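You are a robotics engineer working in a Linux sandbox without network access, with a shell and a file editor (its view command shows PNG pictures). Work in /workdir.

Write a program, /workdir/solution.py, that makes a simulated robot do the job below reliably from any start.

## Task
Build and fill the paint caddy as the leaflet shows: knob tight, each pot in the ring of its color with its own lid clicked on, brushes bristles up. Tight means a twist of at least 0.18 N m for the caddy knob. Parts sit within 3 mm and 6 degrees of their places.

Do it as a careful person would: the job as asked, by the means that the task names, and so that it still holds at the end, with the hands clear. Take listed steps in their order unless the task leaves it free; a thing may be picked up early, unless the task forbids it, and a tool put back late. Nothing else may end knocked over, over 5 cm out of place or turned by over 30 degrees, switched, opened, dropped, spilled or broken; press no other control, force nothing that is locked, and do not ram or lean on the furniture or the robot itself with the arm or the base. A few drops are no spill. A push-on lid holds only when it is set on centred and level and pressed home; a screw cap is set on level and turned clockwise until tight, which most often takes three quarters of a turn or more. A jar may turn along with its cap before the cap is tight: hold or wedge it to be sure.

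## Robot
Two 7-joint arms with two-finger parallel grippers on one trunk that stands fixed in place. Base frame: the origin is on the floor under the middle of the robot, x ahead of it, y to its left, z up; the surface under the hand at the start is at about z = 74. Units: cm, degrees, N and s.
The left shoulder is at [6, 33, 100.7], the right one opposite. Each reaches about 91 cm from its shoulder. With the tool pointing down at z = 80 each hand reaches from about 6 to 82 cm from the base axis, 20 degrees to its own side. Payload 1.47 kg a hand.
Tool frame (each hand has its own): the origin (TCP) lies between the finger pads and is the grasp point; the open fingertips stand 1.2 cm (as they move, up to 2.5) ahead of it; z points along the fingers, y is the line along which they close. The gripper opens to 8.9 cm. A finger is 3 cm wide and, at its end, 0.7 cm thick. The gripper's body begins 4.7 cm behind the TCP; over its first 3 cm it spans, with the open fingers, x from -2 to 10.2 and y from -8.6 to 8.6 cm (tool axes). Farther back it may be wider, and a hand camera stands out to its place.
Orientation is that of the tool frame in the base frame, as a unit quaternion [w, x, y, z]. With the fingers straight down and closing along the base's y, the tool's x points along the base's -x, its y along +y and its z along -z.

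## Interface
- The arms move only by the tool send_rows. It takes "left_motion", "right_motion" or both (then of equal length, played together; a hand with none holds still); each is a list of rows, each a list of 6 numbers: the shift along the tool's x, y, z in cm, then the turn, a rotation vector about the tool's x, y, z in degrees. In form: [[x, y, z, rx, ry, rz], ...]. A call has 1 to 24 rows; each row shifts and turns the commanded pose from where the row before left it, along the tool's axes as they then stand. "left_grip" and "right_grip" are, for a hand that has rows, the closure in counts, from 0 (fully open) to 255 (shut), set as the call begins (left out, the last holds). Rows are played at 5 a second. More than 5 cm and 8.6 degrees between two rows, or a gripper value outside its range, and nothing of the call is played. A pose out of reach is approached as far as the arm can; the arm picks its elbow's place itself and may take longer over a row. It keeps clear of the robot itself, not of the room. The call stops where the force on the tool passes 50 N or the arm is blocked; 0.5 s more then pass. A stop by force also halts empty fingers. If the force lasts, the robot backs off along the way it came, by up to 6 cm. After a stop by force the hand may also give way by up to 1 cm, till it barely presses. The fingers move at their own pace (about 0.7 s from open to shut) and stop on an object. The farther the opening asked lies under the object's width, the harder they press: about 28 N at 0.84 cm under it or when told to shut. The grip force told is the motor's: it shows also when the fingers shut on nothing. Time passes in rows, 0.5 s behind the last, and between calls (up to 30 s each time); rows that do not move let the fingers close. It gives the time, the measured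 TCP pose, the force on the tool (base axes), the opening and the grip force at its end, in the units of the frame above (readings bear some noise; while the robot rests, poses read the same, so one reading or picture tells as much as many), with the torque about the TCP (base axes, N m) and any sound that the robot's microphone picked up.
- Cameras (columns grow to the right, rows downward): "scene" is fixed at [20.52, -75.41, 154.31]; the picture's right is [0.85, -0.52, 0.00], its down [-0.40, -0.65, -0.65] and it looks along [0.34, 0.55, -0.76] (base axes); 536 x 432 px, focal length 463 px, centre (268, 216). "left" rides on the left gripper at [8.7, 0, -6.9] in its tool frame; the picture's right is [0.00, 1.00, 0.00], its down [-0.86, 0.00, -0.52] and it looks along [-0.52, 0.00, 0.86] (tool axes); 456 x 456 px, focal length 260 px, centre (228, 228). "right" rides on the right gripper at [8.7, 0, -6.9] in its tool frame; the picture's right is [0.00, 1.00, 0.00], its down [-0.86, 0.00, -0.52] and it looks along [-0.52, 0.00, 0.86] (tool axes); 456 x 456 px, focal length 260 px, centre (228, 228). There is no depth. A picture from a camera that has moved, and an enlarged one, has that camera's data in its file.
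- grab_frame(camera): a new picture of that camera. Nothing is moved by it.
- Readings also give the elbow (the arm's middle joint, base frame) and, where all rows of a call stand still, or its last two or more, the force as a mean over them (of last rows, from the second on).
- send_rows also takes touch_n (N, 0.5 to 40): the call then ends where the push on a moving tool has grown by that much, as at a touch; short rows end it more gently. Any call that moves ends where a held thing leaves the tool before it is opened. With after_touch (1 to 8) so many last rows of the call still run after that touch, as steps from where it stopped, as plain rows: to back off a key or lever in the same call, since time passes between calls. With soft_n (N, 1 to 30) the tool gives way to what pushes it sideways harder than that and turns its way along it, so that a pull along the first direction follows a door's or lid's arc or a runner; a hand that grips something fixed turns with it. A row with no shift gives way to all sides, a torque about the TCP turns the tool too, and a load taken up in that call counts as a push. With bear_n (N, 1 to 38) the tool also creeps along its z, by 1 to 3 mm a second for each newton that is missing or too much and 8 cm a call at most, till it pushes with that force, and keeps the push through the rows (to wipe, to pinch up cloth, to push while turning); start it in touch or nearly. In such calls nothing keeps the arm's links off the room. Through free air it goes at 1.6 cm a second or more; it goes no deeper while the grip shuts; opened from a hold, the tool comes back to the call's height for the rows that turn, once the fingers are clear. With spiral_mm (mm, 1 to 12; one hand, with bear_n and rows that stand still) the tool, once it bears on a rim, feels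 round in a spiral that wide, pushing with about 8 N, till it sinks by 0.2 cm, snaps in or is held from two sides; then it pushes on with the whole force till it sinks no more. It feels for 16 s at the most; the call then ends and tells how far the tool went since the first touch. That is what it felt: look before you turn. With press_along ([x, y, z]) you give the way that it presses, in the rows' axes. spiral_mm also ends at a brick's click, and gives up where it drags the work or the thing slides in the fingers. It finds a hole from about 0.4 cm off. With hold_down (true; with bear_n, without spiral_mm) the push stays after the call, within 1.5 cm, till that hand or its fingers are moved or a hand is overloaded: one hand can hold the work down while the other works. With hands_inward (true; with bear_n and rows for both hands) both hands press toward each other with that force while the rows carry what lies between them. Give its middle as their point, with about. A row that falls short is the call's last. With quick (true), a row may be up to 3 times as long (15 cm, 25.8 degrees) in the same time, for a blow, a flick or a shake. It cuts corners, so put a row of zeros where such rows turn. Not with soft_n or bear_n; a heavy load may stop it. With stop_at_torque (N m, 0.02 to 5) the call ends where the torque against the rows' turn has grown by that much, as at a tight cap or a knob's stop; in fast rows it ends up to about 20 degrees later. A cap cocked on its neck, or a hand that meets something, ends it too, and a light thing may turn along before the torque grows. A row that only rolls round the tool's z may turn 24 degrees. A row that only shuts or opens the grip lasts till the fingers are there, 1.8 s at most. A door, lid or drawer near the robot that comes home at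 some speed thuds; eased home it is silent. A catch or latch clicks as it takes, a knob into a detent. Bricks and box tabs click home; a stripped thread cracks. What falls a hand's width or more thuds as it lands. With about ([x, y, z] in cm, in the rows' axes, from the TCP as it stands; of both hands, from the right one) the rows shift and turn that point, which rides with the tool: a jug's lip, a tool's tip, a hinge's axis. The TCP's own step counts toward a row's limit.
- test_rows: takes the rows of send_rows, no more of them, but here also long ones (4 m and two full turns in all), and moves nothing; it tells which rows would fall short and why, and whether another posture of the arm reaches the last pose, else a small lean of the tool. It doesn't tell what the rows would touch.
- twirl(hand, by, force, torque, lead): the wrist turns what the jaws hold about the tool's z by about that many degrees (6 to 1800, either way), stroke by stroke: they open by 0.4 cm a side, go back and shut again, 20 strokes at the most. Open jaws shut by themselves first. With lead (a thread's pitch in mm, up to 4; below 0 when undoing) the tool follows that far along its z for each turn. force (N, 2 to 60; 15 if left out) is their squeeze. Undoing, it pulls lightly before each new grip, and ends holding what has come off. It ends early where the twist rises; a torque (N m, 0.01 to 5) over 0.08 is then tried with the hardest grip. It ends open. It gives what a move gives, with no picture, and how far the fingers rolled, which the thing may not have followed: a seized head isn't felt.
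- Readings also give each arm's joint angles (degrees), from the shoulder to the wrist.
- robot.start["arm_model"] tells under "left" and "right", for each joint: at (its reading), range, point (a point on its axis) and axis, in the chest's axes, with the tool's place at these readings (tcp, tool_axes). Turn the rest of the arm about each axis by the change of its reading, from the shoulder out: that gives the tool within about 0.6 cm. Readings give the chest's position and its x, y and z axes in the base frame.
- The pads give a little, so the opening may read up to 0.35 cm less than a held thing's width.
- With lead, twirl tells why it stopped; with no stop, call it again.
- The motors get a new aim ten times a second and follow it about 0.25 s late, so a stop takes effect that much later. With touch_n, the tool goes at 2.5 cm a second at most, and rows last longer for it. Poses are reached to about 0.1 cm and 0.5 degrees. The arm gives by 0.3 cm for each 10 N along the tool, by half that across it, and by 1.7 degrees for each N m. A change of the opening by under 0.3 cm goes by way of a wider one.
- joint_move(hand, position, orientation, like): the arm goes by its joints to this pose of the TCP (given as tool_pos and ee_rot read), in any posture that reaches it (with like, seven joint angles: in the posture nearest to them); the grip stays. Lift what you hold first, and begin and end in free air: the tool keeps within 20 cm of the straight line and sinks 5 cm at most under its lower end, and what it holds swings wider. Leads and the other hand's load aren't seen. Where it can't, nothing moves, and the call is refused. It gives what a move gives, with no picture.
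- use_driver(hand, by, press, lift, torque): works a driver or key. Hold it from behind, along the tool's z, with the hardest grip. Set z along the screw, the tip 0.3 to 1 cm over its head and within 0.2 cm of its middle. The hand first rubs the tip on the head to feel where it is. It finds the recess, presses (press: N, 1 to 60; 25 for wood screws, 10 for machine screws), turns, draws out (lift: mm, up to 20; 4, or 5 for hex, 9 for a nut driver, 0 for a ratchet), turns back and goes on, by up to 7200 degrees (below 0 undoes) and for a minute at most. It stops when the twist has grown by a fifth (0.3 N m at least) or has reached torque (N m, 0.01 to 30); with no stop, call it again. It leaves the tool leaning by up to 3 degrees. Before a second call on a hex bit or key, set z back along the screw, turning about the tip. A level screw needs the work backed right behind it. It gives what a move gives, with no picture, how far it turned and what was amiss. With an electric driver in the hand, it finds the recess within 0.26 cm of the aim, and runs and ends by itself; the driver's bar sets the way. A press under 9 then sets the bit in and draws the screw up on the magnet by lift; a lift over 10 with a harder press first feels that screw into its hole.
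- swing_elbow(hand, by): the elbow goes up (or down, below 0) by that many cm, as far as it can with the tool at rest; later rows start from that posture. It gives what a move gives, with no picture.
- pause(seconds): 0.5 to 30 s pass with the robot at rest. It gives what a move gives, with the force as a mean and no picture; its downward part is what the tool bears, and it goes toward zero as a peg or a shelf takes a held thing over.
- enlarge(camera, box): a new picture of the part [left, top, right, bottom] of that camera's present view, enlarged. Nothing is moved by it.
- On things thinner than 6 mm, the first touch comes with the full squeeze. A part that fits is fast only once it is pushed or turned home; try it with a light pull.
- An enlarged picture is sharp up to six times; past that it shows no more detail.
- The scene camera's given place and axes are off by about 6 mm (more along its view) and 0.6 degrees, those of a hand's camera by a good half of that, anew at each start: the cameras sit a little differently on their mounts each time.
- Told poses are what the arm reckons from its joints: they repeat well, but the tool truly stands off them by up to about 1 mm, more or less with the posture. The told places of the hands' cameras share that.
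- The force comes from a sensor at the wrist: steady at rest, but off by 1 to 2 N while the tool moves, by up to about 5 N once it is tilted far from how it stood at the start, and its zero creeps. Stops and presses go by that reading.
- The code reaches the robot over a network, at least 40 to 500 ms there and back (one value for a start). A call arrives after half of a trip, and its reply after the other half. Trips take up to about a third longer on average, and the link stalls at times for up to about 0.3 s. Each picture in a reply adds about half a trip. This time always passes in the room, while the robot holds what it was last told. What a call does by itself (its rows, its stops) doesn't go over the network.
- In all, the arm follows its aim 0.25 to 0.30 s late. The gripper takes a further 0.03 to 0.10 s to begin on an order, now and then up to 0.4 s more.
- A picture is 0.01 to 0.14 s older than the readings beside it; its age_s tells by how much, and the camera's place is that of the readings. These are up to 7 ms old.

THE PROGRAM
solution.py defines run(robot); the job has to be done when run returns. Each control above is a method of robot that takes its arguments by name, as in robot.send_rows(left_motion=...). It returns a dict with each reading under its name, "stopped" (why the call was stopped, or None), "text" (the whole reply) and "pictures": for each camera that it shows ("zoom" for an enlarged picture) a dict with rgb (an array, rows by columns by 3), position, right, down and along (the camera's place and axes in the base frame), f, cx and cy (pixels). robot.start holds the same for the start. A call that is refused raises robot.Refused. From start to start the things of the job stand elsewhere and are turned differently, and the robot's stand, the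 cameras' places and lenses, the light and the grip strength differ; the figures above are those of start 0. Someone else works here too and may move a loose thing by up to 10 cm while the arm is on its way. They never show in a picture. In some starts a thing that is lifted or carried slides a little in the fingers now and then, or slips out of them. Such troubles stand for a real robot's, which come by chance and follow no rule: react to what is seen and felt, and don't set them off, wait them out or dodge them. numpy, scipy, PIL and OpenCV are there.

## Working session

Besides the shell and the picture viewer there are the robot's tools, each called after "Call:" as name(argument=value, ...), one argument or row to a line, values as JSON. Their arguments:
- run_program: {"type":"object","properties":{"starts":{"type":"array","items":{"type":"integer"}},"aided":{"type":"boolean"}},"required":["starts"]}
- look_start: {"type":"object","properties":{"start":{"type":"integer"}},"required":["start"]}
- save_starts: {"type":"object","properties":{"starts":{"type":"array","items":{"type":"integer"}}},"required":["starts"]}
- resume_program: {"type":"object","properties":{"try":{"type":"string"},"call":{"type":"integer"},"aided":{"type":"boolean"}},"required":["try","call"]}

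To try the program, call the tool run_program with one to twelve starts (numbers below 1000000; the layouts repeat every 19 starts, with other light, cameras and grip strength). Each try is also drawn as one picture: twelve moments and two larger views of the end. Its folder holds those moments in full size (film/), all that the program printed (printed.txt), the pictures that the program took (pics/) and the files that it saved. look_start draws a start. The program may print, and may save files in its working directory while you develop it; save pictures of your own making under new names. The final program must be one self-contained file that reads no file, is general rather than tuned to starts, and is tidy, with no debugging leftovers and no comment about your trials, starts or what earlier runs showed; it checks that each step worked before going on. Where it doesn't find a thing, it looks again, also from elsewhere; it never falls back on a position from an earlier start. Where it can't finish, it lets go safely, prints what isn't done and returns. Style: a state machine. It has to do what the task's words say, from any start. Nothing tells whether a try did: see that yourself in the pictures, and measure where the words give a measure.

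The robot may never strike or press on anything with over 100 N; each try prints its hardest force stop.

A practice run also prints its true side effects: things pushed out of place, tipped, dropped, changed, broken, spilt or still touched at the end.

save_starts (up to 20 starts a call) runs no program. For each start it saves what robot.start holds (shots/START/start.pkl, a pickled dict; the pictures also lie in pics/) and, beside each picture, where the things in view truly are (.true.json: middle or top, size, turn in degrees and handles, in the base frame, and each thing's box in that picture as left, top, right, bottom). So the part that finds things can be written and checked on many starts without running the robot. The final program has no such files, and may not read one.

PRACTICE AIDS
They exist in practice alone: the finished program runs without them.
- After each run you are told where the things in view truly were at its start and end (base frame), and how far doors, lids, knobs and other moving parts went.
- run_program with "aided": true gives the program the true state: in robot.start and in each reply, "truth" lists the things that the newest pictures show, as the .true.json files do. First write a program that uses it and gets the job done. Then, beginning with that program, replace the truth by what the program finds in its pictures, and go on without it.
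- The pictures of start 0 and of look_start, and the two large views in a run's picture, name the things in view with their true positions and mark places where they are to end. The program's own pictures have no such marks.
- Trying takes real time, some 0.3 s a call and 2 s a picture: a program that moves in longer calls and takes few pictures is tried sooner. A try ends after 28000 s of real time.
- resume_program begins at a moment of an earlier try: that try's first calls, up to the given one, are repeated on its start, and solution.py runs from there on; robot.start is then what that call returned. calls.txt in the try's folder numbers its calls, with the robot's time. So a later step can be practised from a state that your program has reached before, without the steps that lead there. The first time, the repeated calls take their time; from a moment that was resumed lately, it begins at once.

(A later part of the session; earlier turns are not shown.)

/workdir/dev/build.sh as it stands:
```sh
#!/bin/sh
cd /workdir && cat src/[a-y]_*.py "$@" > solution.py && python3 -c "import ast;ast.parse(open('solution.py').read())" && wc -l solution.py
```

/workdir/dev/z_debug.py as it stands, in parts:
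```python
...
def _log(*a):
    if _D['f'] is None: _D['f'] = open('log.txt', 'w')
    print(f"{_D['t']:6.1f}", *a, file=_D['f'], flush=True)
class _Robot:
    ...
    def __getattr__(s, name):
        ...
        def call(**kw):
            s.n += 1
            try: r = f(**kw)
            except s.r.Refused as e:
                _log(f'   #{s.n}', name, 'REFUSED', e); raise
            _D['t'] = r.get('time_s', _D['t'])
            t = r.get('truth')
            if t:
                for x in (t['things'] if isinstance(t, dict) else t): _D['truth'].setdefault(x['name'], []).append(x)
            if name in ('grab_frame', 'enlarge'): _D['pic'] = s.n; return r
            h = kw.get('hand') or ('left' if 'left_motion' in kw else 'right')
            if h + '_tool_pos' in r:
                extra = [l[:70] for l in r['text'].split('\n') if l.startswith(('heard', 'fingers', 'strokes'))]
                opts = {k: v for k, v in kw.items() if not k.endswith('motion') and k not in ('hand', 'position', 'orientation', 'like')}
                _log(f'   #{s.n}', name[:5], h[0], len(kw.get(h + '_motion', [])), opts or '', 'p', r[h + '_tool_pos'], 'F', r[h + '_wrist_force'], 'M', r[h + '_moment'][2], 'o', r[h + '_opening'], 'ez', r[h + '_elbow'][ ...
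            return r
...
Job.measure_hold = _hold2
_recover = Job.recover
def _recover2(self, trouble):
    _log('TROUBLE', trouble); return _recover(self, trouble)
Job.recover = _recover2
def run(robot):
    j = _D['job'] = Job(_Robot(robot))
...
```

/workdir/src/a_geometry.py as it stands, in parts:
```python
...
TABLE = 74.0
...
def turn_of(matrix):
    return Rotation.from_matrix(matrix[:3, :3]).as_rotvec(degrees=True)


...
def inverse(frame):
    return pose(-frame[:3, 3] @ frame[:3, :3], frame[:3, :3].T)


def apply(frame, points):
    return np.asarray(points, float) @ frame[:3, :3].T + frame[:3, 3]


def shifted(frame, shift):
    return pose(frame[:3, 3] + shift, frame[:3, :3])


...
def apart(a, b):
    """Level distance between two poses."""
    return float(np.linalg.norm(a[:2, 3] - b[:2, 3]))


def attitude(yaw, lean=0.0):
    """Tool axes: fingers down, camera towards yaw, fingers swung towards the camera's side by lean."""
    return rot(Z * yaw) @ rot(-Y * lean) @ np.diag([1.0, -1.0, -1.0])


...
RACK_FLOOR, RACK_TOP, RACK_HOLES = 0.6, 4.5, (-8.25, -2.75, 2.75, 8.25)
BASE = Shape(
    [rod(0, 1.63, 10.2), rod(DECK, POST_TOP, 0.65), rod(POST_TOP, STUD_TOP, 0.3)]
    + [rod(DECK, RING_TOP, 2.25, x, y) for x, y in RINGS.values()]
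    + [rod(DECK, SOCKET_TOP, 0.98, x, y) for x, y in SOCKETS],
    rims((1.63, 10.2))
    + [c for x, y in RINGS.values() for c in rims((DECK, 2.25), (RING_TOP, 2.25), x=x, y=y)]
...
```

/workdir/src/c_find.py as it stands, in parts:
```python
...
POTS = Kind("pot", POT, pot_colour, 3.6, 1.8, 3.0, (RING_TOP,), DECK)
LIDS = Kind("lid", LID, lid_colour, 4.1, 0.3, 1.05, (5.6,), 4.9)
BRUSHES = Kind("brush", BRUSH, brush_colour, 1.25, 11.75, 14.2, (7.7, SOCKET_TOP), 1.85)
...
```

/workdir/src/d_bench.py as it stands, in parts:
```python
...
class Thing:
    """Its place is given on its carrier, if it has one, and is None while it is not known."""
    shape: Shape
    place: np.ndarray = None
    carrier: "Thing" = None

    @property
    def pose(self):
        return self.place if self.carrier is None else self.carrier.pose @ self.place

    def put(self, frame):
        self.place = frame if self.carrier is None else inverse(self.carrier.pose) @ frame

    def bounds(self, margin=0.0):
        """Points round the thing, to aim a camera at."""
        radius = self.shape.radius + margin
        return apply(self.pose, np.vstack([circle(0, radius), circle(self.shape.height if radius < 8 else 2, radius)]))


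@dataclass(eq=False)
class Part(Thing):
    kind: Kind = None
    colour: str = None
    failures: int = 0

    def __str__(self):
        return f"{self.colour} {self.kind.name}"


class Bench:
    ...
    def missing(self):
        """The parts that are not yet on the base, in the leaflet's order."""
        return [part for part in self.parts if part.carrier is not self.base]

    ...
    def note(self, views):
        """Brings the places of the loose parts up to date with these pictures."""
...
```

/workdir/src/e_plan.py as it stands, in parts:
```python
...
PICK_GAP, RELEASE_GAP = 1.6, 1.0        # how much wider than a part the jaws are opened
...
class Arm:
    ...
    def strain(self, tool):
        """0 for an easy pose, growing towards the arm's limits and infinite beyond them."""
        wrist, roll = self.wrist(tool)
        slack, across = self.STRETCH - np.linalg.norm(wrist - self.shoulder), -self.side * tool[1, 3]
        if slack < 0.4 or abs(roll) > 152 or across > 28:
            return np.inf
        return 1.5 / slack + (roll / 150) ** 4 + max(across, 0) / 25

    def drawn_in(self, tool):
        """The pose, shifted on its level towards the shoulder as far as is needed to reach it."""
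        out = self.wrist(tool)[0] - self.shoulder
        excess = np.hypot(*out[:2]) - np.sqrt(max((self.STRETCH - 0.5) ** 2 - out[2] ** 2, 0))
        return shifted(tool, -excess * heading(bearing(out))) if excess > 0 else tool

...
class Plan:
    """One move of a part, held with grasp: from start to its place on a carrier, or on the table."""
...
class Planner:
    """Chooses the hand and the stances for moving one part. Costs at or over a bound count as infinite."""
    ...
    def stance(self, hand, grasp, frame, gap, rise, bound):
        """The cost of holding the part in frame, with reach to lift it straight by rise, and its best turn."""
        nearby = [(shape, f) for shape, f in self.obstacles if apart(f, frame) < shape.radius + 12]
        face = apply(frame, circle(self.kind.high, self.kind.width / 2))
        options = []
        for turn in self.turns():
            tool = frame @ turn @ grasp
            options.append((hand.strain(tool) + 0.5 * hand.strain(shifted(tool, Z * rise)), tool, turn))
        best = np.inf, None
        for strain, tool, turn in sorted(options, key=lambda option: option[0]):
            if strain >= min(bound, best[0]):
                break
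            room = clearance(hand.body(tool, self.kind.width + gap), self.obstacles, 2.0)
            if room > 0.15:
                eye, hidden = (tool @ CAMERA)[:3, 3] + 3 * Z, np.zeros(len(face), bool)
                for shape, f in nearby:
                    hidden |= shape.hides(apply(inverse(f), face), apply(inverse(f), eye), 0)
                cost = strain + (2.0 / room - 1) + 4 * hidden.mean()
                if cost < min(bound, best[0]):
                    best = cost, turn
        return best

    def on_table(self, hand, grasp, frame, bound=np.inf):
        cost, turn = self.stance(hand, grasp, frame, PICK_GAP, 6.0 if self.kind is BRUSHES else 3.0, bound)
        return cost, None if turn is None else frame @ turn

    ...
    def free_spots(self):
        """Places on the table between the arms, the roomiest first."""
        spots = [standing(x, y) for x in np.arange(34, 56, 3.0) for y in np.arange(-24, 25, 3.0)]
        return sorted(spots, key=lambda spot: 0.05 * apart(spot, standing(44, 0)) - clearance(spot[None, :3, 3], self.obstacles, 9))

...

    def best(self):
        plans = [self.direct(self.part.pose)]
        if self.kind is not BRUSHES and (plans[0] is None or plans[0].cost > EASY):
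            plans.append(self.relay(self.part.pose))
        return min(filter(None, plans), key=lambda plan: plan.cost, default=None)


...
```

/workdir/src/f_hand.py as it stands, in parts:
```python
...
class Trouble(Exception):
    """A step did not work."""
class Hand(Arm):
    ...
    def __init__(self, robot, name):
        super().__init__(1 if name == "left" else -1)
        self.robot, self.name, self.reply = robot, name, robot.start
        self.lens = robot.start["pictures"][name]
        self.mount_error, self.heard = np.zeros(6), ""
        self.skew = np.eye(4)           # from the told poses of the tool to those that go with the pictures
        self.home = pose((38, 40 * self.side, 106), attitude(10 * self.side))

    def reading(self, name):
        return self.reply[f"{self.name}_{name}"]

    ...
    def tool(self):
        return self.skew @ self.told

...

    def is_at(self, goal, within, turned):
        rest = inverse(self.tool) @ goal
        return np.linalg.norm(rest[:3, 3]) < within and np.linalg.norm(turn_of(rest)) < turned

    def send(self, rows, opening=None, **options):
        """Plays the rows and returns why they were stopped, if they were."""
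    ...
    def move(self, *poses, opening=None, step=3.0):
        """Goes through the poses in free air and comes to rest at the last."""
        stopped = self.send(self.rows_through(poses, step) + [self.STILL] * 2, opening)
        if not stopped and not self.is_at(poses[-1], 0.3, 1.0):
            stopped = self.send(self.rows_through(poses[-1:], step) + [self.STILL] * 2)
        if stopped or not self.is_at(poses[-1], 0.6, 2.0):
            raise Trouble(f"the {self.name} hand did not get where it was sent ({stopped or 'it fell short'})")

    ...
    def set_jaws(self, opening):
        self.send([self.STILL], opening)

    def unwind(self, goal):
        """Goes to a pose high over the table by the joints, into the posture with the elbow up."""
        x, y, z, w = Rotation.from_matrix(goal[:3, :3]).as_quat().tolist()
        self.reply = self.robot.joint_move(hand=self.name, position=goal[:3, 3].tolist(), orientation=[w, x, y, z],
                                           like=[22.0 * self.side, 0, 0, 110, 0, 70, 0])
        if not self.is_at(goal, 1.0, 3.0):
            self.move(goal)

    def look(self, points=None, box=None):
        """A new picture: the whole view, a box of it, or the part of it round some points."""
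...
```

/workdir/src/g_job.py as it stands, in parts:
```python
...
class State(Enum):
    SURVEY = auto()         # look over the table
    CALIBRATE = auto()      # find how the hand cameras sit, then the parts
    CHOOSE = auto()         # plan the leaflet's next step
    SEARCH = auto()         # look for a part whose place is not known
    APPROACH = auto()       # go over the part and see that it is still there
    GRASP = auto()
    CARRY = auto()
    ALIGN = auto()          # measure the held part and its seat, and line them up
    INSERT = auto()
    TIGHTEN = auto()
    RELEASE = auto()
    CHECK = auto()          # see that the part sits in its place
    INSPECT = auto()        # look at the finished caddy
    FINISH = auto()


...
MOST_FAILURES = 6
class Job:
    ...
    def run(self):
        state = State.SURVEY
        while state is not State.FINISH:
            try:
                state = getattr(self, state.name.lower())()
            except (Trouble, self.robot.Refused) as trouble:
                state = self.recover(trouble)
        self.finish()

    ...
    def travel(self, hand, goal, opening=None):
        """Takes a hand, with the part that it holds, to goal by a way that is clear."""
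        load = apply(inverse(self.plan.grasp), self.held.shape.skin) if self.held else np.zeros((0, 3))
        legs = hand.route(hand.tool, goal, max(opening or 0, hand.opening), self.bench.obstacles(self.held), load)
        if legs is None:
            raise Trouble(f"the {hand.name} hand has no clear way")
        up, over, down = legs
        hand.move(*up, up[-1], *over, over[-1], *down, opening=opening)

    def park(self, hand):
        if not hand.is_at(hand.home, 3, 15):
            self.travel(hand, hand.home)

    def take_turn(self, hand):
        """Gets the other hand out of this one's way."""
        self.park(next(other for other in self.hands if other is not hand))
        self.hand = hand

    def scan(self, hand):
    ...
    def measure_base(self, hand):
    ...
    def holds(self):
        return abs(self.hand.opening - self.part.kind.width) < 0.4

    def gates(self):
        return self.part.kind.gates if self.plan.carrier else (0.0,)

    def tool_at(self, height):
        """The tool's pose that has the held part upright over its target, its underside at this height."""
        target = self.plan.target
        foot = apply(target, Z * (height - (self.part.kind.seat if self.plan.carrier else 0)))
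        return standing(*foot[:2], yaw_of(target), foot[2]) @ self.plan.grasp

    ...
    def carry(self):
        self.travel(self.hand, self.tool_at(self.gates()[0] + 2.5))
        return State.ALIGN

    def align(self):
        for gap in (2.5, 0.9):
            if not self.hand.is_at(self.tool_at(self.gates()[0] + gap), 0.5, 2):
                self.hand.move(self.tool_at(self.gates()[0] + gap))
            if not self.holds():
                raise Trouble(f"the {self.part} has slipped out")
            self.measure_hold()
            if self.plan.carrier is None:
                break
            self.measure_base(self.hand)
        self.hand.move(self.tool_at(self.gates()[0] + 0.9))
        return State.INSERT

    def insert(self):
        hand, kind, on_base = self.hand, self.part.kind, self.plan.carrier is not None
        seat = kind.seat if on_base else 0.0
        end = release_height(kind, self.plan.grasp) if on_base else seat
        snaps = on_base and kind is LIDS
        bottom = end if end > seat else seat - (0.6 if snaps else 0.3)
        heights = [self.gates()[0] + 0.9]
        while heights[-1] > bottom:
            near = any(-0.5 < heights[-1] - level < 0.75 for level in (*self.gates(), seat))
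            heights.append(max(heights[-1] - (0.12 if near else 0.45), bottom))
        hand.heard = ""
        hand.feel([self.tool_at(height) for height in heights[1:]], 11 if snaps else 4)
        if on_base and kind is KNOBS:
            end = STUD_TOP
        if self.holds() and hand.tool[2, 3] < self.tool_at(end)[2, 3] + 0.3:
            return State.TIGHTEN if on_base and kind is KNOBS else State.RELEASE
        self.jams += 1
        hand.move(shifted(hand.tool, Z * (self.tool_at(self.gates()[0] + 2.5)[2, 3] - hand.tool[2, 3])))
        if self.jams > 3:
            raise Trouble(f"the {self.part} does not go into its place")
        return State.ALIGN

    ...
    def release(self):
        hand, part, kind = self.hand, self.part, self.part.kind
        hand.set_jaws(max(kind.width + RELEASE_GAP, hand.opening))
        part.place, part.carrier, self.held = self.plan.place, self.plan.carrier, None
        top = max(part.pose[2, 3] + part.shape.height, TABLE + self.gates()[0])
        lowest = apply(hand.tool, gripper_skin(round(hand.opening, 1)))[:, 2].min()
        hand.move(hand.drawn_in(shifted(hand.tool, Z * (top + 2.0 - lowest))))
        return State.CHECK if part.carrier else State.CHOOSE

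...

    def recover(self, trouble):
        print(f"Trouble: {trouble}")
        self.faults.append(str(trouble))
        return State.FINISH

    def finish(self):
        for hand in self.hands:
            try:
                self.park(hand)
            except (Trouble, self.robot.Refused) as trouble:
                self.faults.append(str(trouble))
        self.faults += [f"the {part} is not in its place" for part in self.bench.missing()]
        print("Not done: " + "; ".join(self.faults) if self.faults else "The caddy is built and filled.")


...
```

View /workdir/runs/013_start4/film.png

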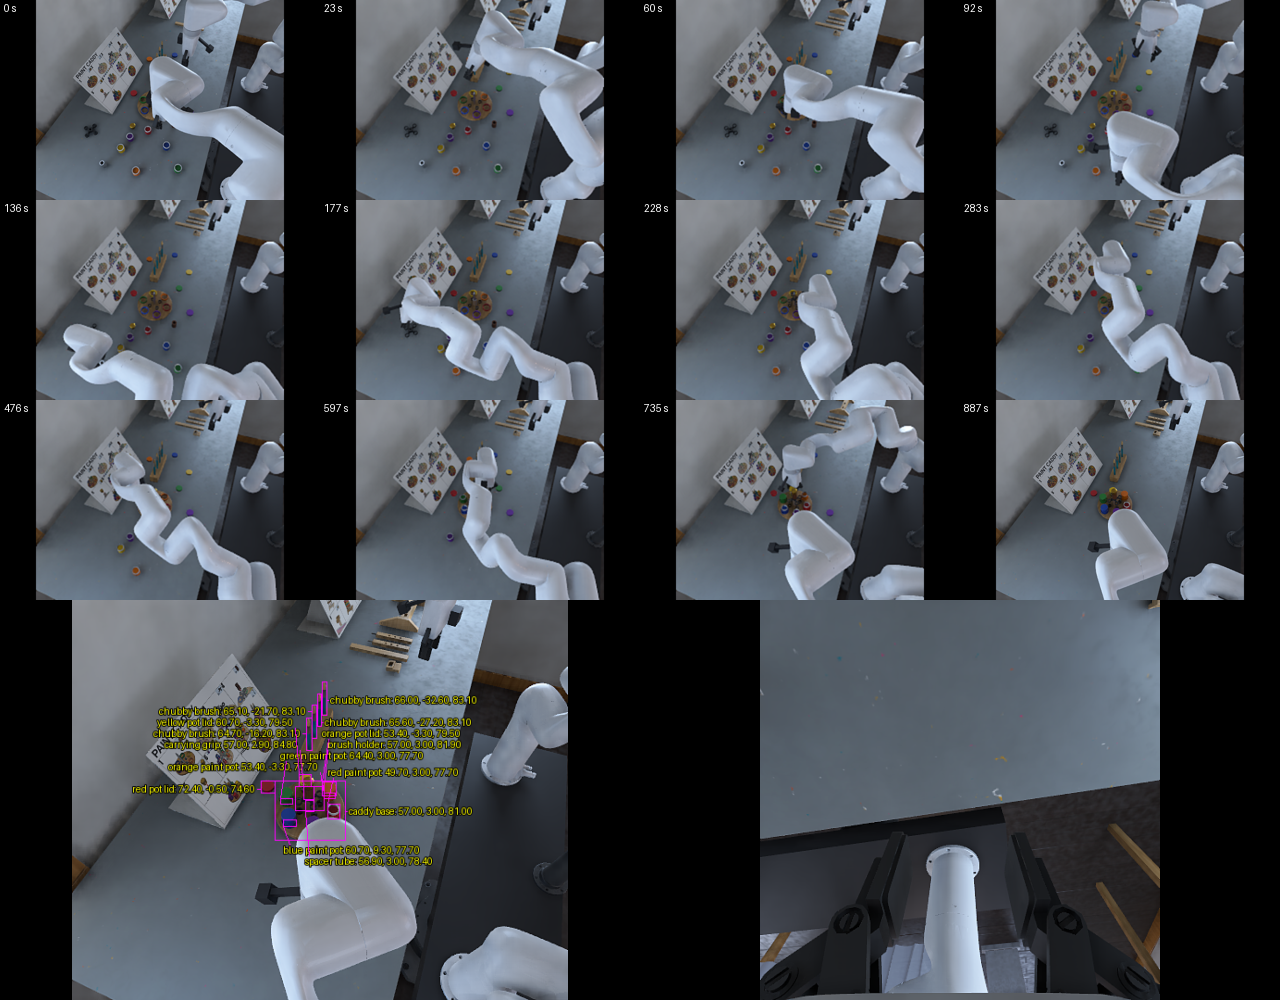

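```bash
cd /workdir && python3 - <<'EOF'
import re
def sub(path, old, new, count=1):
    s = open(path).read()
    assert s.count(old) >= 1, (path, old)
    open(path, 'w').write(s.replace(old, new, count))

# ---- hand
p = 'src/f_hand.py'
sub(p, "self.home = pose((38, 40 * self.side, 106), attitude(10 * self.side))",
       "self.home = pose((44, 46 * self.side, 108), attitude(18 * self.side))")
sub(p, '''    def is_at(self, goal, within, turned):''', '''    @property
    def elbow_swing(self):
        """How far the elbow has wandered from the top of its arc."""
        return abs(self.reading("joint angles")[2])

    def is_at(self, goal, within, turned):''')
sub(p, '''    def unwind(self, goal):''', '''    def raise_elbow(self):
        if self.elbow_swing > 22:
            self.reply = self.robot.swing_elbow(hand=self.name, by=25)

    def unwind(self, goal):''')

# ---- plan
p = 'src/e_plan.py'
sub(p, '''    @property
    def target(self):
        return self.place if self.carrier is None else self.carrier.pose @ self.place
''', '''    @property
    def target(self):
        return self.place if self.carrier is None else self.carrier.pose @ self.place

    @property
    def final(self):
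        return self.carrier is not None and self.carrier.shape is BASE

    @property
    def seat(self):
        """The height over the table at which the part's underside ends."""
        return 0.0 if self.carrier is None else self.place[2, 3]

    @property
    def gates(self):
        """The heights at which it meets something on its way there."""
        return self.part.kind.gates if self.final else (0.0 if self.carrier is None else RACK_TOP,)
''')
sub(p, '''            options.append((hand.strain(tool) + 0.5 * hand.strain(shifted(tool, Z * rise)), tool, turn))
''', '''            shunned = sum(3 * np.exp(-np.linalg.norm(turn_of(inverse(bad) @ tool)) / 25)
                          for bad in self.part.setbacks if apart(bad, tool) < 6)
            options.append((hand.strain(tool) + 0.5 * hand.strain(shifted(tool, Z * rise)) + shunned, tool, turn))
''')
sub(p, '''    def best(self):
''', '''    def set_aside(self, hand, grasp):
        """A plan that frees the hand of the part that it holds with grasp, or None."""
        rack = self.bench.rack
        if self.kind is BRUSHES:
            holes = [pose((x, 0, RACK_FLOOR)) for x in RACK_HOLES]
            taken = [other.place for other in self.bench.parts if other.carrier is rack and other is not self.part]
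            places = [(hole, rack) for hole in holes if all(apart(hole, other) > 2 for other in taken)]
        else:
            places = [(spot, None) for spot in self.free_spots()[:12]]
        for place, carrier in places:
            frame = place if carrier is None else carrier.pose @ place
            cost, turned = self.on_table(hand, grasp, frame)
            if turned is not None:
                return Plan(cost, self.part, hand, grasp, None, place @ inverse(frame) @ turned, carrier)
        return None

    def best(self):
''')

p = 'src/d_bench.py'
sub(p, "    failures: int = 0\n", "    setbacks: tuple = ()        # the poses of the tool at which something went wrong with it\n")

p = 'src/g_job.py'
s = open(p).read()
s = s.replace("self.gates()", "self.plan.gates")
open(p, 'w').write(s)
sub(p, '''    def gates(self):
        return self.part.kind.gates if self.plan.carrier else (0.0,)

''', '')
sub(p, "(height - (self.part.kind.seat if self.plan.carrier else 0))", "(height - self.plan.seat)")
sub(p, "    FINISH = auto()\n", "    RECOVER = auto()        # free the hand after a step that did not work\n    FINISH = auto()\n")
sub(p, "                state = self.recover(trouble)\n", "                state = self.setback(trouble)\n")
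sub(p, '''        load = apply(inverse(self.plan.grasp), self.held''', '''        hand.raise_elbow()
        load = apply(inverse(self.plan.grasp), self.held''')
sub(p, '''        hand.move(*up, up[-1], *over, over[-1], *down, opening=opening)
''', '''        hand.move(*up, up[-1], *over, over[-1], *down, opening=opening)
        hand.raise_elbow()
''')
sub(p, '''            self.travel(hand, hand.home)

''', '''            self.travel(hand, hand.home)
        if hand.elbow_swing > 35:
            hand.unwind(hand.home)

''')
sub(p, '''        self.park(next(other for other in self.hands if other is not hand))
        self.hand = hand
''', '''        self.hand = next(other for other in self.hands if other is not hand)
        self.park(self.hand)
        self.hand = hand
        if hand.elbow_swing > 50:
            self.park(hand)
''')
sub(p, '''            if self.plan.carrier is None:
                break
            self.measure_base(self.hand)
''', '''            if not self.plan.final:
                break
            self.measure_base(self.hand)
''')
sub(p, '''        hand, kind, on_base = self.hand, self.part.kind, self.plan.carrier is not None
        seat = kind.seat if on_base else 0.0
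''', '''        hand, kind, on_base, seat = self.hand, self.part.kind, self.plan.final, self.plan.seat
''')
sub(p, "        return State.CHECK if part.carrier else State.CHOOSE", "        return State.CHECK if self.plan.final else State.CHOOSE")
sub(p, '''    def recover(self, trouble):
        print(f"Trouble: {trouble}")
        self.faults.append(str(trouble))
        return State.FINISH
''', '''    def setback(self, trouble):
        print(f"Trouble: {trouble}")
        if self.part is not None:
            self.part.setbacks += (self.hand.tool,)
            if len(self.part.setbacks) < MOST_FAILURES:
                return State.RECOVER
        self.faults.append(str(trouble))
        return State.FINISH

    def recover(self):
        hand, part = self.hand, self.part
        hand.send([hand.STILL] * 3)
        if self.held and self.holds():
            plan = Planner(self.bench, self.hands, part).set_aside(hand, self.plan.grasp)
            if plan is None:
                raise Trouble(f"there is no place to put the {part} down")
            self.plan, self.jams = plan, 0
            return State.CARRY
        if self.held:
            self.held = part.place = part.carrier = None
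        hand.set_jaws(max(hand.opening, part.kind.width + RELEASE_GAP))
        hand.move(hand.drawn_in(shifted(hand.tool, Z * max(TABLE + 24 - hand.tool[2, 3], 0))))
        self.bench.note([hand.look()])
        return State.CHOOSE
''')
sub(p, '''        self.faults += [f"the {part} is not in its place" for part in self.bench.missing()]
''', '''        if self.bench.missing():
            self.faults.append("not in place: " + ", ".join(map(str, self.bench.missing())))
''')

p = 'dev/z_debug.py'
sub(p, '''_recover = Job.recover
def _recover2(self, trouble):
    _log('TROUBLE', trouble); return _recover(self, trouble)
Job.recover = _recover2
''', '''_setback = Job.setback
def _setback2(self, trouble):
    _log('TROUBLE', trouble, '|', self.hand and self.hand.reply['text'][-400:].replace('\\n', ' | '))
    r = self.robot.grab_frame(camera='scene'); _log('  scene pic', self.robot.n)
    t = r.get('truth') or []
    for x in (t['things'] if isinstance(t, dict) else t):
        if self.part and (self.part.kind.name in x['name']) and (self.part.kind not in (POTS, LIDS) or self.part.colour in x['name']): _log('  truth', x)
    return _setback(self, trouble)
Job.setback = _setback2
''')
sub(p, "opts = {k: v for k, v in kw.items() if not k.endswith('motion')", "opts = {k: v for k, v in kw.items() if not k.endswith('motion')")
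EOF
dev/build.sh dev/z_debug.py; sed -i 's/bool(pl.carrier)/pl.final/g' /tmp/t7.py; cp /tmp/t7.py /tmp/t4.py dev/; python3 /tmp/t7.py 4
```

```text
1619 solution.py
4 [57.  3.] 19 s 
```

Call:
run_program(
  starts=[19,21,25,27],
  aided=true,
)

```text
start 19: the program ran to its end; ended at 911 s after 483 calls; force stops 0; side effects: none; picture: runs/015_start19/film.png
truly, at the start (base frame, cm): caddy base middle [60.5, -6.3, 81.0], turned -77.0 degrees; red paint pot middle [79.1, 26.1, 75.9], turned 150.0 degrees; orange paint pot middle [42.5, 34.7, 75.9], turned -114.0 degrees; yellow paint pot middle [36.9, -5.7, 75.9], turned -161.0 degrees; green paint pot middle [61.3, 15.1, 75.9], turned 85.0 degrees; blue paint pot middle [47.0, 10.6, 75.9], turned -38.0 degrees; purple paint pot middle [40.4, 24.6, 75.9], turned 172.0 degrees; spacer tube middle [43.2, 1.9, 76.6], turned 76.0 degrees; brush holder middle [69.5, 32.1, 74.9], turned 26.0 degrees; carrying grip middle [49.9, 18.9, 76.0], turned 149.0 degrees; chubby brush middle [67.8, -25.9, 83.1], turned 94.0 degrees; chubby brush middle [68.2, -31.4, 83.1], turned 164.0 degrees; chubby brush middle [68.6, -36.9, 83.1], turned -126.0 degrees; chubby brush middle [69.0, -42.4, 83.1], turned -56.0 degrees; red pot lid middle [56.9, -47.6, 74.6], turned -115.0 degrees; orange pot lid middle [42.0, -25.4, 74.6], turned -164.0 degrees
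truly, at the end (base frame, cm): caddy base middle [60.5, -6.3, 81.0], turned -77.0 degrees; red paint pot middle [53.5, -7.9, 77.7], turned 141.0 degrees; orange paint pot middle [58.5, -13.2, 77.7], turned -175.0 degrees; yellow paint pot middle [65.6, -11.5, 77.7], turned -109.0 degrees; green paint pot middle [67.7, -4.5, 77.7], turned -7.0 degrees; purple paint pot middle [55.6, -1.0, 77.7], turned 103.0 degrees; brush holder middle [60.5, -6.3, 81.9], turned -76.0 degrees; carrying grip middle [60.6, -6.3, 84.8], turned 126.0 degrees; chubby brush middle [63.3, -7.9, 84.3], turned 91.0 degrees; chubby brush middle [57.9, -4.6, 84.3], turned -124.0 degrees; chubby brush middle [58.9, -9.0, 84.3], turned 13.0 degrees; red pot lid middle [53.5, -7.9, 79.5], turned -57.0 degrees; orange pot lid middle [58.5, -13.2, 79.5], turned 119.0 degrees; yellow pot lid middle [65.6, -11.5, 79.5], turned 83.0 degrees; green pot lid middle [67.7, -4.5, 79.5], turned 41.0 degrees; purple pot lid middle [55.6, -1.0, 79.5], turned -8.0 degrees
The caddy is built and filled.

start 21: the program ran to its end; ended at 1396 s after 599 calls; force stops 0; side effects: none; picture: runs/015_start21/film.png
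truly, at the start (base frame, cm): caddy base middle [62.0, -12.0, 81.0], turned -90.0 degrees; red paint pot middle [77.3, 35.8, 75.9], turned -151.0 degrees; orange paint pot middle [56.1, 6.1, 75.9], turned -2.0 degrees; yellow paint pot middle [68.9, 10.4, 75.9], turned 12.0 degrees; green paint pot middle [72.3, 16.7, 75.9], turned 174.0 degrees; blue paint pot middle [44.0, -2.4, 75.9], turned 20.0 degrees; purple paint pot middle [66.5, 25.6, 75.9], turned -67.0 degrees; spacer tube middle [58.9, 22.6, 76.6], turned -151.0 degrees; brush holder middle [33.2, 21.7, 74.9], turned 58.0 degrees; carrying grip middle [40.0, 6.1, 76.0], turned 50.0 degrees; chubby brush middle [70.9, -30.2, 83.1], turned 95.0 degrees; chubby brush middle [71.3, -35.6, 83.1], turned 165.0 degrees; chubby brush middle [71.7, -41.1, 83.1], turned -125.0 degrees; chubby brush middle [72.2, -46.6, 83.1], turned -55.0 degrees; red pot lid middle [40.9, -50.4, 74.6], turned 146.0 degrees; orange pot lid middle [50.5, -50.3, 74.6], turned -15.0 degrees
truly, at the end (base frame, cm): caddy base middle [62.0, -12.0, 81.0], turned -90.0 degrees; red paint pot middle [54.8, -11.9, 77.7], turned 179.0 degrees; orange paint pot middle [58.4, -18.3, 77.7], turned 58.0 degrees; yellow paint pot middle [65.7, -18.3, 77.7], turned 56.0 degrees; spacer tube middle [62.0, -12.0, 78.4], turned 156.0 degrees; brush holder middle [62.0, -12.0, 81.9], turned 90.0 degrees; carrying grip middle [61.9, -12.0, 84.8], turned -1.0 degrees; chubby brush middle [64.3, -9.7, 84.3], turned 100.0 degrees; chubby brush middle [64.3, -14.3, 84.3], turned 78.0 degrees; chubby brush middle [59.8, -9.8, 84.3], turned -138.0 degrees; chubby brush middle [59.8, -14.3, 84.3], turned 0.0 degrees; red pot lid middle [54.8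, -11.9, 79.5], turned -155.0 degrees; orange pot lid middle [58.4, -18.3, 79.5], turned 98.0 degrees; yellow pot lid middle [65.7, -18.3, 79.5], turned -12.0 degrees; purple pot lid middle [58.4, -5.6, 79.5], turned -99.0 degrees; caddy knob middle [62.0, -12.0, 88.1], turned 177.0 degrees
Trouble: the brown carrying grip does not go into its place
Trouble: the brown carrying grip has slipped out
The caddy is built and filled.

start 25: the program ran to its end; ended at 291 s after 173 calls; force stops 0; side effects: cd spacer is still touched; picture: runs/015_start25/film.png
truly, at the start (base frame, cm): caddy base middle [60.2, -11.1, 81.0], turned -82.0 degrees; red paint pot middle [53.9, 5.4, 75.9], turned -41.0 degrees; orange paint pot middle [79.2, 18.0, 75.9], turned 134.0 degrees; yellow paint pot middle [51.6, 28.3, 75.9], turned -7.0 degrees; green paint pot middle [48.3, 13.4, 75.9], turned -76.0 degrees; blue paint pot middle [64.6, 31.3, 75.9], turned 88.0 degrees; purple paint pot middle [40.0, 25.8, 75.9], turned 157.0 degrees; spacer tube middle [39.7, -13.2, 76.6], turned 113.0 degrees; brush holder middle [39.2, 11.7, 74.9], turned -147.0 degrees; carrying grip middle [57.2, 24.6, 76.0], turned 87.0 degrees; chubby brush middle [64.0, -27.4, 83.1], turned 88.0 degrees; chubby brush middle [63.8, -32.9, 83.1], turned 158.0 degrees; chubby brush middle [63.6, -38.4, 83.1], turned -132.0 degrees; chubby brush middle [63.4, -43.9, 83.1], turned -62.0 degrees; red pot lid middle [42.4, -24.3, 74.6], turned -77.0 degrees; orange pot lid middle [75.6, -43.5, 74.6], turned -59.0 degrees
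truly, at the end (base frame, cm): caddy base middle [64.3, -6.1, 81.0], turned -82.0 degrees; red paint pot middle [53.9, 5.4, 75.9], turned -41.0 degrees; orange paint pot middle [79.2, 18.0, 75.9], turned 134.0 degrees; yellow paint pot middle [51.6, 28.3, 75.9], turned -7.0 degrees; green paint pot middle [48.3, 13.4, 75.9], turned -76.0 degrees; blue paint pot middle [64.6, 31.3, 75.9], turned 88.0 degrees; purple paint pot middle [40.0, 25.8, 75.9], turned 157.0 degrees; spacer tube middle [42.1, -45.4, 104.1], turned 85.0 degrees; brush holder middle [39.2, 11.7, 74.9], turned -147.0 degrees; carrying grip middle [57.2, 24.6, 76.0], turned 87.0 degrees; chubby brush middle [64.0, -27.4, 83.1], turned 88.0 degrees; chubby brush middle [63.8, -32.9, 83.1], turned 158.0 degrees; chubby brush middle [63.6, -38.4, 83.1], turned -132.0 degrees; chubby brush middle [63.4, -43.9, 83.1], turned -62.0 degrees; red pot lid middle [42.4, -24.3, 74.6], turned -77.0 degrees; orange pot lid middle [75.6, -43.5, 74.6], turned -59.0 degrees
Trouble: the base is not where it was
Trouble: the base is not where it was
Trouble: the base is not where it was
Trouble: the base is not where it was
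Trouble: the base is not where it was
Trouble: the base is not where it was
Not done: the base is not where it was; it found no way there; nothing moved; not in place: grey spacer, black brush holder, brown carrying grip, gold knob, red pot, orange pot, yellow pot, green pot, blue pot, purple pot, red lid, orange lid, yellow lid, green lid, blue lid, purple lid, teal brush, teal brush, teal brush, teal brush

start 27: the program ran to its end; ended at 961 s after 508 calls; force stops 0; side effects: none; picture: runs/015_start27/film.png
truly, at the start (base frame, cm): caddy base middle [62.0, 3.0, 81.0], turned -90.0 degrees; red paint pot middle [70.7, 36.4, 75.9], turned 163.0 degrees; orange paint pot middle [58.2, 29.0, 75.9], turned -101.0 degrees; yellow paint pot middle [60.9, 18.2, 75.9], turned -129.0 degrees; green paint pot middle [73.5, 47.1, 75.9], turned -121.0 degrees; blue paint pot middle [57.8, 35.5, 75.9], turned -39.0 degrees; purple paint pot middle [41.2, 26.7, 75.9], turned -143.0 degrees; spacer tube middle [35.3, 34.4, 76.6], turned 74.0 degrees; brush holder middle [51.7, 44.8, 74.9], turned 21.0 degrees; carrying grip middle [71.5, 29.1, 76.0], turned 49.0 degrees; chubby brush middle [68.8, -14.2, 83.1], turned 91.0 degrees; chubby brush middle [68.8, -19.7, 83.1], turned 161.0 degrees; chubby brush middle [68.9, -25.2, 83.1], turned -129.0 degrees; chubby brush middle [68.9, -30.7, 83.1], turned -59.0 degrees; red pot lid middle [54.7, -22.5, 74.6], turned 55.0 degrees; orange pot lid middle [42.6, -11.6, 74.6], turned -172.0 degrees
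truly, at the end (base frame, cm): caddy base middle [62.0, 3.0, 81.0], turned -90.0 degrees; red paint pot middle [54.8, 3.0, 77.7], turned 130.0 degrees; orange paint pot middle [58.4, -3.3, 77.7], turned -168.0 degrees; yellow paint pot middle [65.7, -3.3, 77.7], turned -175.0 degrees; purple paint pot middle [58.4, 9.3, 77.7], turned 127.0 degrees; spacer tube middle [62.0, 3.1, 78.4], turned 39.0 degrees; brush holder middle [62.0, 3.0, 81.9], turned -90.0 degrees; carrying grip middle [62.1, 3.0, 84.8], turned 18.0 degrees; chubby brush middle [64.2, 0.7, 84.3], turned 63.0 degrees; chubby brush middle [59.8, 5.2, 84.3], turned -137.0 degrees; chubby brush middle [59.8, 0.8, 84.3], turned -14.0 degrees; red pot lid middle [54.8, 3.0, 79.5], turned 70.0 degrees; orange pot lid middle [58.4, -3.3, 79.5], turned -113.0 degrees; yellow pot lid middle [65.7, -3.3, 79.5], turned 22.0 degrees; purple pot lid middle [58.4, 9.3, 79.5], turned -141.0 degrees; caddy knob middle [62.0, 3.0, 88.1], turned -105.0 degrees
The caddy is built and filled.
```

```bash
cd /workdir; cat > dev/brief.sh <<'EOF'
#!/bin/sh
# compact view of a log between two patterns / line numbers
sed 's/ M [-0-9.]* o / o /; s/ez [0-9.]* J \[[^]]*\]//; s/send_ //; s/the force on the tool changed by as much as was asked.*commanded pose now[^[]*/TOUCH /' "$1" | cut -c1-${W:-170}
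EOF
chmod +x dev/brief.sh; dev/brief.sh runs/015_start25/log.txt | sed -n '/CHOOSE/,$p' | head -40; echo; dev/brief.sh runs/015_start21/log.txt | sed -n '/plan brown/,/plan gold/p' | grep -v "fit BASE" | head -130
```

```text
 101.2 CHOOSE 
 101.2   plan grey spacer right cost 3.0 lean 0 at [ 39.62 -13.29] yaw 30 -> 38 base cpu 0.6
 101.2 APPROACH grey spacer
 118.2    #58 r 24 {'right_grip': 143} p [39.59, -13.3, 92.73] F [0.1, 0.2, 0.1] o 3.89   
 119.8    #59 r 5 {'right_grip': 143} p [39.6, -13.25, 85.55] F [-0.3, -0.1, 0.2] o 3.89   
 119.8       fit SPACER pic#60 s0.80 v1.00 at [ 39.64 -13.29  74.01] shift [-0.02 -0.02  0.01] turn [0. 0. 0.] tilt 0.0
 119.8 GRASP grey spacer
 121.3    #61 r 3  p [39.71, -13.18, 82.92] F [0.0, -0.1, 0.6] o 3.89   
 121.3       fit SPACER pic#62 s0.79 v1.00 at [ 39.65 -13.27  74.03] shift [0.01 0.02 0.03] turn [0. 0. 0.] tilt 0.0
 122.7    #63 r 3  p [39.71, -13.18, 82.93] F [0.1, 0.4, 0.4] o 3.89   
 124.7    #64 r 3 {'touch_n': 5} p [39.61, -13.25, 80.34] F [-0.3, -0.2, 0.4] o 3.89   
 125.8    #65 r 1 {'right_grip': 255} p [39.6, -13.26, 80.33] F [-0.3, -0.1, 0.2] o 2.28   
 125.8 CARRY grey spacer
 130.9    #66 r 22  p [60.29, -11.06, 96.84] F [-0.3, -0.2, 0.2] o 2.28   
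 130.9 ALIGN grey spacer
 130.9       fit SPACER pic#67 s0.75 v1.00 at [ 60.34 -11.02  90.5 ] shift [0.08 0.07 0.07] turn [ 0.25 -0.32 -0.  ] tilt 0.7
 130.9       hold: origin in tool [ 0.05 -0.    6.35] change [ 0.05 -0.   -0.05] turn [ 0.  0. -0.]
 130.9       fit BASE pic#68 s0.11 v0.96 at [ 61.03 -11.95  74.01] shift [ 0.82 -0.82  0.01] turn [ 0.   -0.   -3.36] tilt 0.0
 130.9 TROUBLE the base is not where it was | -0.3, -0.2, 0.2] | right_mean force: [-0.01, 0.1, -0.16] | right_moment: [0.03, -0.04, 0.0] | right_opening: 2.28 | right_gr
 130.9   scene pic 69
 130.9   truth {'name': 'spacer tube', 'centre': [60.3, -11.0, 93.1], 'size': [2.3, 2.2, 5.2], 'yaw': 121.0, 'tilt': 1, 'foot_top_z': [90.5, 95.8]}
 130.9 RECOVER grey spacer
 132.4    #70 r 3  p [60.3, -11.06, 96.85] F [-0.3, 0.0, 0.0] o 2.28   
 132.4 CARRY grey spacer
 137.6    #71 r 23  p [33.86, -15.06, 83.07] F [-0.2, -0.1, 0.0] o 2.28   
 137.6 ALIGN grey spacer
 137.6       fit SPACER pic#72 s0.72 v1.00 at [ 33.89 -15.11  76.74] shift [0.05 0.03 0.02] turn [ 0.17 -0.28  0.  ] tilt 0.1
 137.6       hold: origin in tool [0.06 0.   6.34] change [ 0.01  0.   -0.01] turn [ 0.  0. -0.]
 138.9    #73 r 3  p [33.99, -14.97, 81.23] F [0.0, 0.0, -0.1] o 2.28   
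 138.9 INSERT grey spacer
 141.0    #74 r 9 {'touch_n': 4} p [34.0, -14.86, 80.35] F [-0.1, -0.3, 0.8] o 2.28  stopped in row 7 (right hand): TOUCH 
 141.0 RELEASE grey spacer
 141.9    #75 r 1 {'right_grip': 160} p [34.0, -14.87, 80.34] F [-0.2, -0.3, 0.5] o 3.29   
 143.3    #76 r 4  p [33.97, -14.91, 83.64] F [-0.3, 0.2, 0.2] o 3.29   
 143.3 CHOOSE grey spacer
 143.3   plan grey spacer right cost 3.3 lean 0 at [ 34. -15.] yaw 30 -> -22 base cpu 0.6
 143.3 APPROACH grey spacer
 145.9    #77 r 7 {'right_grip': 143} p [33.97, -14.9, 85.52] F [-0.2, 0.0, 0.2] o 3.89   
 145.9       fit SPACER pic#78 s0.80 v1.00 at [ 34.02 -14.89  74.  ] shift [-0.01 -0.01  0.  ] turn [0. 0. 0.] tilt 0.0
 145.9 GRASP grey spacer

 252.8   plan brown carrying grip right cost 1.6 lean 0 at [40.04  6.11] yaw 53 -> 15 base cpu 0.2
 252.8 APPROACH brown carrying grip
 259.5    #111 r 21 {'right_grip': 132} p [39.99, 6.06, 85.46] F [0.3, 0.4, -0.8] o 4.24   
 259.5       fit GRIP pic#112 s0.93 v1.00 at [39.97  6.16 73.98] shift [ 0.03  0.03 -0.02] turn [0. 0. 0.] tilt 0.0
 259.5 GRASP brown carrying grip
 262.1    #113 r 4  p [39.96, 6.1, 81.66] F [0.0, 0.5, -0.5] o 4.24   
 262.1       fit GRIP pic#114 s0.86 v1.00 at [40.    6.15 73.99] shift [ 0.03 -0.01 -0.01] turn [0. 0. 0.] tilt 0.0
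 264.4    #115 r 3  p [39.96, 6.1, 81.67] F [0.1, 0.0, -0.6] o 4.24   
 267.0    #116 r 4 {'touch_n': 5} p [39.99, 6.09, 78.27] F [-0.1, 0.1, -0.3] o 4.24   
 268.4    #117 r 1 {'right_grip': 255} p [39.98, 6.09, 78.27] F [-0.4, -0.1, -0.3] o 2.6   
 268.4 CARRY brown carrying grip
 274.3    #118 r 24  p [62.13, -11.88, 94.74] F [0.1, 0.1, -0.5] o 2.6   
 275.4    #119 r 1  p [62.12, -11.87, 94.75] F [-0.1, 0.1, -0.6] o 2.6   
 275.4 ALIGN brown carrying grip
 275.4       fit GRIP pic#120 s0.77 v1.00 at [ 62.01 -11.87  90.18] shift [-0.14 -0.06 -0.28] turn [ 0.56 -1.93  0.  ] tilt 2.0
 275.4       hold: origin in tool [-0.16  0.02  4.56] change [-0.16  0.02  0.28] turn [ 0.03  2.01 -0.  ]
 278.4    #122 r 3  p [62.28, -11.78, 93.46] F [-0.2, 0.5, -0.5] o 2.6   
 278.4       fit GRIP pic#123 s0.77 v1.00 at [ 61.99 -11.78  88.95] shift [0.   0.   0.01] turn [ 0.01  0.08 -0.  ] tilt 0.1
 278.4       hold: origin in tool [-0.15  0.02  4.56] change [ 0.    0.   -0.01] turn [-0. -0. -0.]
 281.3    #125 r 3  p [62.27, -11.77, 93.38] F [-0.2, 0.0, -0.4] o 2.6   
 281.3 INSERT brown carrying grip
 286.3    #126 r 24 {'touch_n': 4} p [62.3, -11.85, 90.63] F [0.2, 0.0, -0.7] o 2.6  stopped in row 20 (right hand): TOUCH 
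 288.1    #127 r 4  p [62.3, -11.86, 95.07] F [-0.5, 0.1, -0.4] o 2.6   
 288.1 ALIGN brown carrying grip
 288.1       fit GRIP pic#128 s0.78 v1.00 at [ 61.97 -11.89  90.5 ] shift [-0.04 -0.01 -0.  ] turn [-0.22  0.75  0.  ] tilt 0.8
 288.1       hold: origin in tool [-0.19  0.03  4.59] change [-0.03  0.    0.04] turn [ 0. -0.  0.]
 291.1    #130 r 3  p [62.35, -11.8, 93.44] F [-0.2, 0.0, -0.5] o 2.6   
 291.1       fit GRIP pic#131 s0.76 v1.00 at [ 62.07 -11.84  88.91] shift [0.01 0.   0.05] turn [-0.22  0.84 -0.  ] tilt 0.9
 291.1       hold: origin in tool [-0.17  0.02  4.58] change [ 0.02 -0.   -0.01] turn [-0. -0. -0.]
 294.0    #133 r 3  p [62.35, -11.8, 93.45] F [-0.1, 0.0, -0.5] o 2.6   
 294.0 INSERT brown carrying grip
 299.1    #134 r 24 {'touch_n': 4} p [62.26, -11.78, 90.6] F [-0.5, -0.2, -0.6] o 2.56  stopped in row 20 (right hand): TOUCH 
 300.9    #135 r 4  p [62.22, -11.77, 95.05] F [0.2, -0.1, -0.6] o 2.56   
 300.9 ALIGN brown carrying grip
 300.9       fit GRIP pic#136 s0.76 v1.00 at [ 61.86 -11.86  90.52] shift [-0.08 -0.02  0.03] turn [-0.68  2.47  0.  ] tilt 2.5
 300.9       hold: origin in tool [-0.26  0.03  4.55] change [-0.09  0.   -0.03] turn [-0.   -2.56 -0.  ]
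 304.0    #138 r 3  p [62.18, -11.81, 93.53] F [-0.1, 0.1, -0.4] o 2.56   
 304.0       fit GRIP pic#139 s0.76 v1.00 at [ 62.03 -11.81  89.  ] shift [-0.  0. -0.] turn [ 0.03 -0.01  0.  ] tilt 0.2
 304.0       hold: origin in tool [-0.25  0.02  4.55] change [ 0. -0. -0.] turn [-0.  0.  0.]
 306.9    #141 r 3  p [62.21, -11.82, 93.46] F [0.1, -0.3, -0.5] o 2.56   
 306.9 INSERT brown carrying grip
 311.9    #142 r 24 {'touch_n': 4} p [62.27, -11.87, 90.68] F [-0.4, -0.2, -0.2] o 2.56  stopped in row 20 (right hand): TOUCH 
 313.6    #143 r 4  p [62.3, -11.85, 95.04] F [-0.5, -0.3, -0.6] o 2.56   
 313.6 ALIGN brown carrying grip
 313.6       fit GRIP pic#144 s0.76 v1.00 at [ 62.11 -11.86  90.49] shift [-0.01 -0.    0.  ] turn [-0.12  0.34 -0.  ] tilt 0.4
 313.6       hold: origin in tool [-0.26  0.03  4.56] change [-0.01  0.    0.01] turn [-0. -0.  0.]
 316.7    #146 r 3  p [62.17, -11.8, 93.52] F [-0.2, -0.2, -0.6] o 2.56   
 316.7       fit GRIP pic#147 s0.75 v1.00 at [ 61.98 -11.8   88.98] shift [-0.01 -0.    0.01] turn [-0.08  0.37 -0.  ] tilt 0.4
 316.7       hold: origin in tool [-0.24  0.03  4.55] change [ 0.01 -0.   -0.01] turn [ 0.  0. -0.]
 319.7    #149 r 3  p [62.24, -11.87, 93.43] F [-0.2, -0.2, -0.4] o 2.56   
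 319.7 INSERT brown carrying grip
 324.6    #150 r 24 {'touch_n': 4} p [62.2, -11.84, 90.61] F [-0.2, -0.1, -0.4] o 2.56  stopped in row 20 (right hand): TOUCH 
 326.5    #151 r 4  p [62.24, -11.8, 95.08] F [0.0, -0.4, -0.8] o 2.56   
 326.5 TROUBLE the brown carrying grip does not go into its place |  [0.0, -0.4, -0.8] | right_mean force: [-0.21, -0.27, -0.35] | right_moment: [0.05, 0.01, 0.0] | right
 326.5   scene pic 152
 326.5   truth {'name': 'carrying grip', 'centre': [62.3, -11.8, 92.8], 'size': [2.7, 2.6, 4.0], 'yaw': 14.0, 'tilt': 3, 'foot_top_z': [90.7, 94.9]}
 326.5 RECOVER brown carrying grip
 328.7    #153 r 3  p [62.23, -11.81, 95.05] F [0.0, 0.0, -0.9] o 2.56   
 328.7 CARRY brown carrying grip
 334.5    #154 r 24  p [43.01, 9.01, 81.21] F [-0.1, 0.0, -0.7] o 0.0   
 334.5 ALIGN brown carrying grip
 334.5 TROUBLE the brown carrying grip has slipped out | -0.1, 0.0, -0.7] | right_mean force: [-0.05, -0.16, -0.88] | right_moment: [-0.01, -0.01, 0.0] | right_opening: 0
 334.5   scene pic 155
 334.5   truth {'name': 'carrying grip', 'centre': [42.8, 9.5, 76.0], 'size': [2.7, 2.6, 4.0], 'yaw': 22.0, 'tilt': 0, 'foot_top_z': [74.0, 78.0]}
 334.5 RECOVER brown carrying grip
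 336.2    #156 r 3  p [43.01, 9.02, 81.21] F [-0.1, -0.4, -0.7] o 0.0  stopped in row 1 (right hand): the held thing left the tool; the commanded pose is now the measured
 337.8    #157 r 1 {'right_grip': 149} p [43.01, 9.02, 81.21] F [-0.2, -0.2, -0.8] o 3.68   
 340.3    #158 r 8  p [43.09, 9.05, 98.02] F [-0.2, 0.0, -0.8] o 3.68   
 340.3 CHOOSE brown carrying grip
 340.3   plan brown carrying grip right cost 2.1 lean 0 at [42.72  9.59] yaw 112 -> 90 base cpu 0.3
 340.3 APPROACH brown carrying grip
 347.2    #160 r 24 {'right_grip': 132} p [42.7, 9.48, 85.48] F [0.0, -0.4, -0.7] o 4.28   
 348.5    #161 r 2 {'right_grip': 132} p [42.7, 9.48, 85.48] F [0.0, -0.5, -0.7] o 4.28   
 349.9    #162 swing r 0 {'by': 25} p [42.7, 9.48, 85.48] F [-0.2, -0.4, -0.8] o 4.28   
 349.9       fit GRIP pic#163 s0.94 v1.00 at [42.8   9.56 73.98] shift [ 0.08 -0.03 -0.02] turn [0. 0. 0.] tilt 0.0
 349.9 GRASP brown carrying grip
 352.4    #164 r 4  p [42.75, 9.51, 81.69] F [-0.2, -0.1, -0.5] o 4.28   
 352.4       fit GRIP pic#165 s0.89 v1.00 at [42.79  9.56 74.  ] shift [-0.01 -0.01 -0.  ] turn [0. 0. 0.] tilt 0.0
 354.7    #166 r 3  p [42.76, 9.51, 81.7] F [-0.1, -0.1, -0.5] o 4.28   
 357.2    #167 r 4 {'touch_n': 5} p [42.77, 9.51, 78.21] F [0.0, -0.2, -0.6] o 4.28   
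 359.1    #168 r 1 {'right_grip': 255} p [42.77, 9.5, 78.22] F [-0.3, -0.2, -0.7] o 2.68   
 359.1 CARRY brown carrying grip
 365.0    #169 r 24  p [62.07, -11.8, 94.87] F [-0.2, -0.3, -0.6] o 2.68   
 366.2    #170 r 1  p [62.07, -11.8, 94.87] F [0.1, -0.3, -0.5] o 2.68   
 366.2 ALIGN brown carrying grip
 366.2       fit GRIP pic#171 s0.92 v1.00 at [ 62.16 -11.72  90.68] shift [0.02 0.03 0.1 ] turn [ 0.34  0.17 -0.  ] tilt 0.2
 366.2       hold: origin in tool [0.02 0.02 4.17] change [ 0.02  0.02 -0.11] turn [-0. -0.  0.]
 369.1    #173 r 3  p [61.93, -11.95, 93.03] F [0.1, -0.1, -0.7] o 2.68   
 369.1       fit GRIP pic#174 s0.92 v1.00 at [ 61.99 -11.82  88.86] shift [-0.    0.   -0.01] turn [ 0.32  0.16 -0.  ] tilt 0.7
 369.1       hold: origin in tool [0.02 0.02 4.18] change [-0.01  0.    0.01] turn [ 0.  0. -0.]
 372.3    #176 r 3  p [62.03, -11.88, 93.06] F [-0.3, -0.3, -0.8] o 2.68   
 372.3 INSERT brown carrying grip
 378.1    #177 r 24 {'touch_n': 4} p [61.96, -11.89, 87.57] F [-0.2, 0.3, -0.8] o 2.68   
 380.8    #178 r 9 {'touch_n': 4} p [61.96, -11.9, 86.99] F [0.0, 0.0, -0.2] o 2.68  stopped in row 9 (right hand): TOUCH 
 380.8 RELEASE brown carrying grip
 382.1    #179 r 1 {'right_grip': 149} p [61.96, -11.9, 86.98] F [0.0, -0.1, -0.9] o 3.68   
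 383.9    #180 r 4  p [61.96, -11.87, 92.42] F [-0.3, 0.1, -0.6] o 3.68   
 383.9 CHECK brown carrying grip
 383.9       fit GRIP pic#182 s0.85 v0.97 at [ 62.01 -11.75  82.86] shift [-0.01  0.07  0.05] turn [0.13 0.17 0.  ] tilt 0.2
 383.9 CHOOSE brown carrying grip
 383.9   plan gold knob left cost 5.2 lean 22 at [82.11 20.29] yaw -8 -> -30 table cpu 0.1
```

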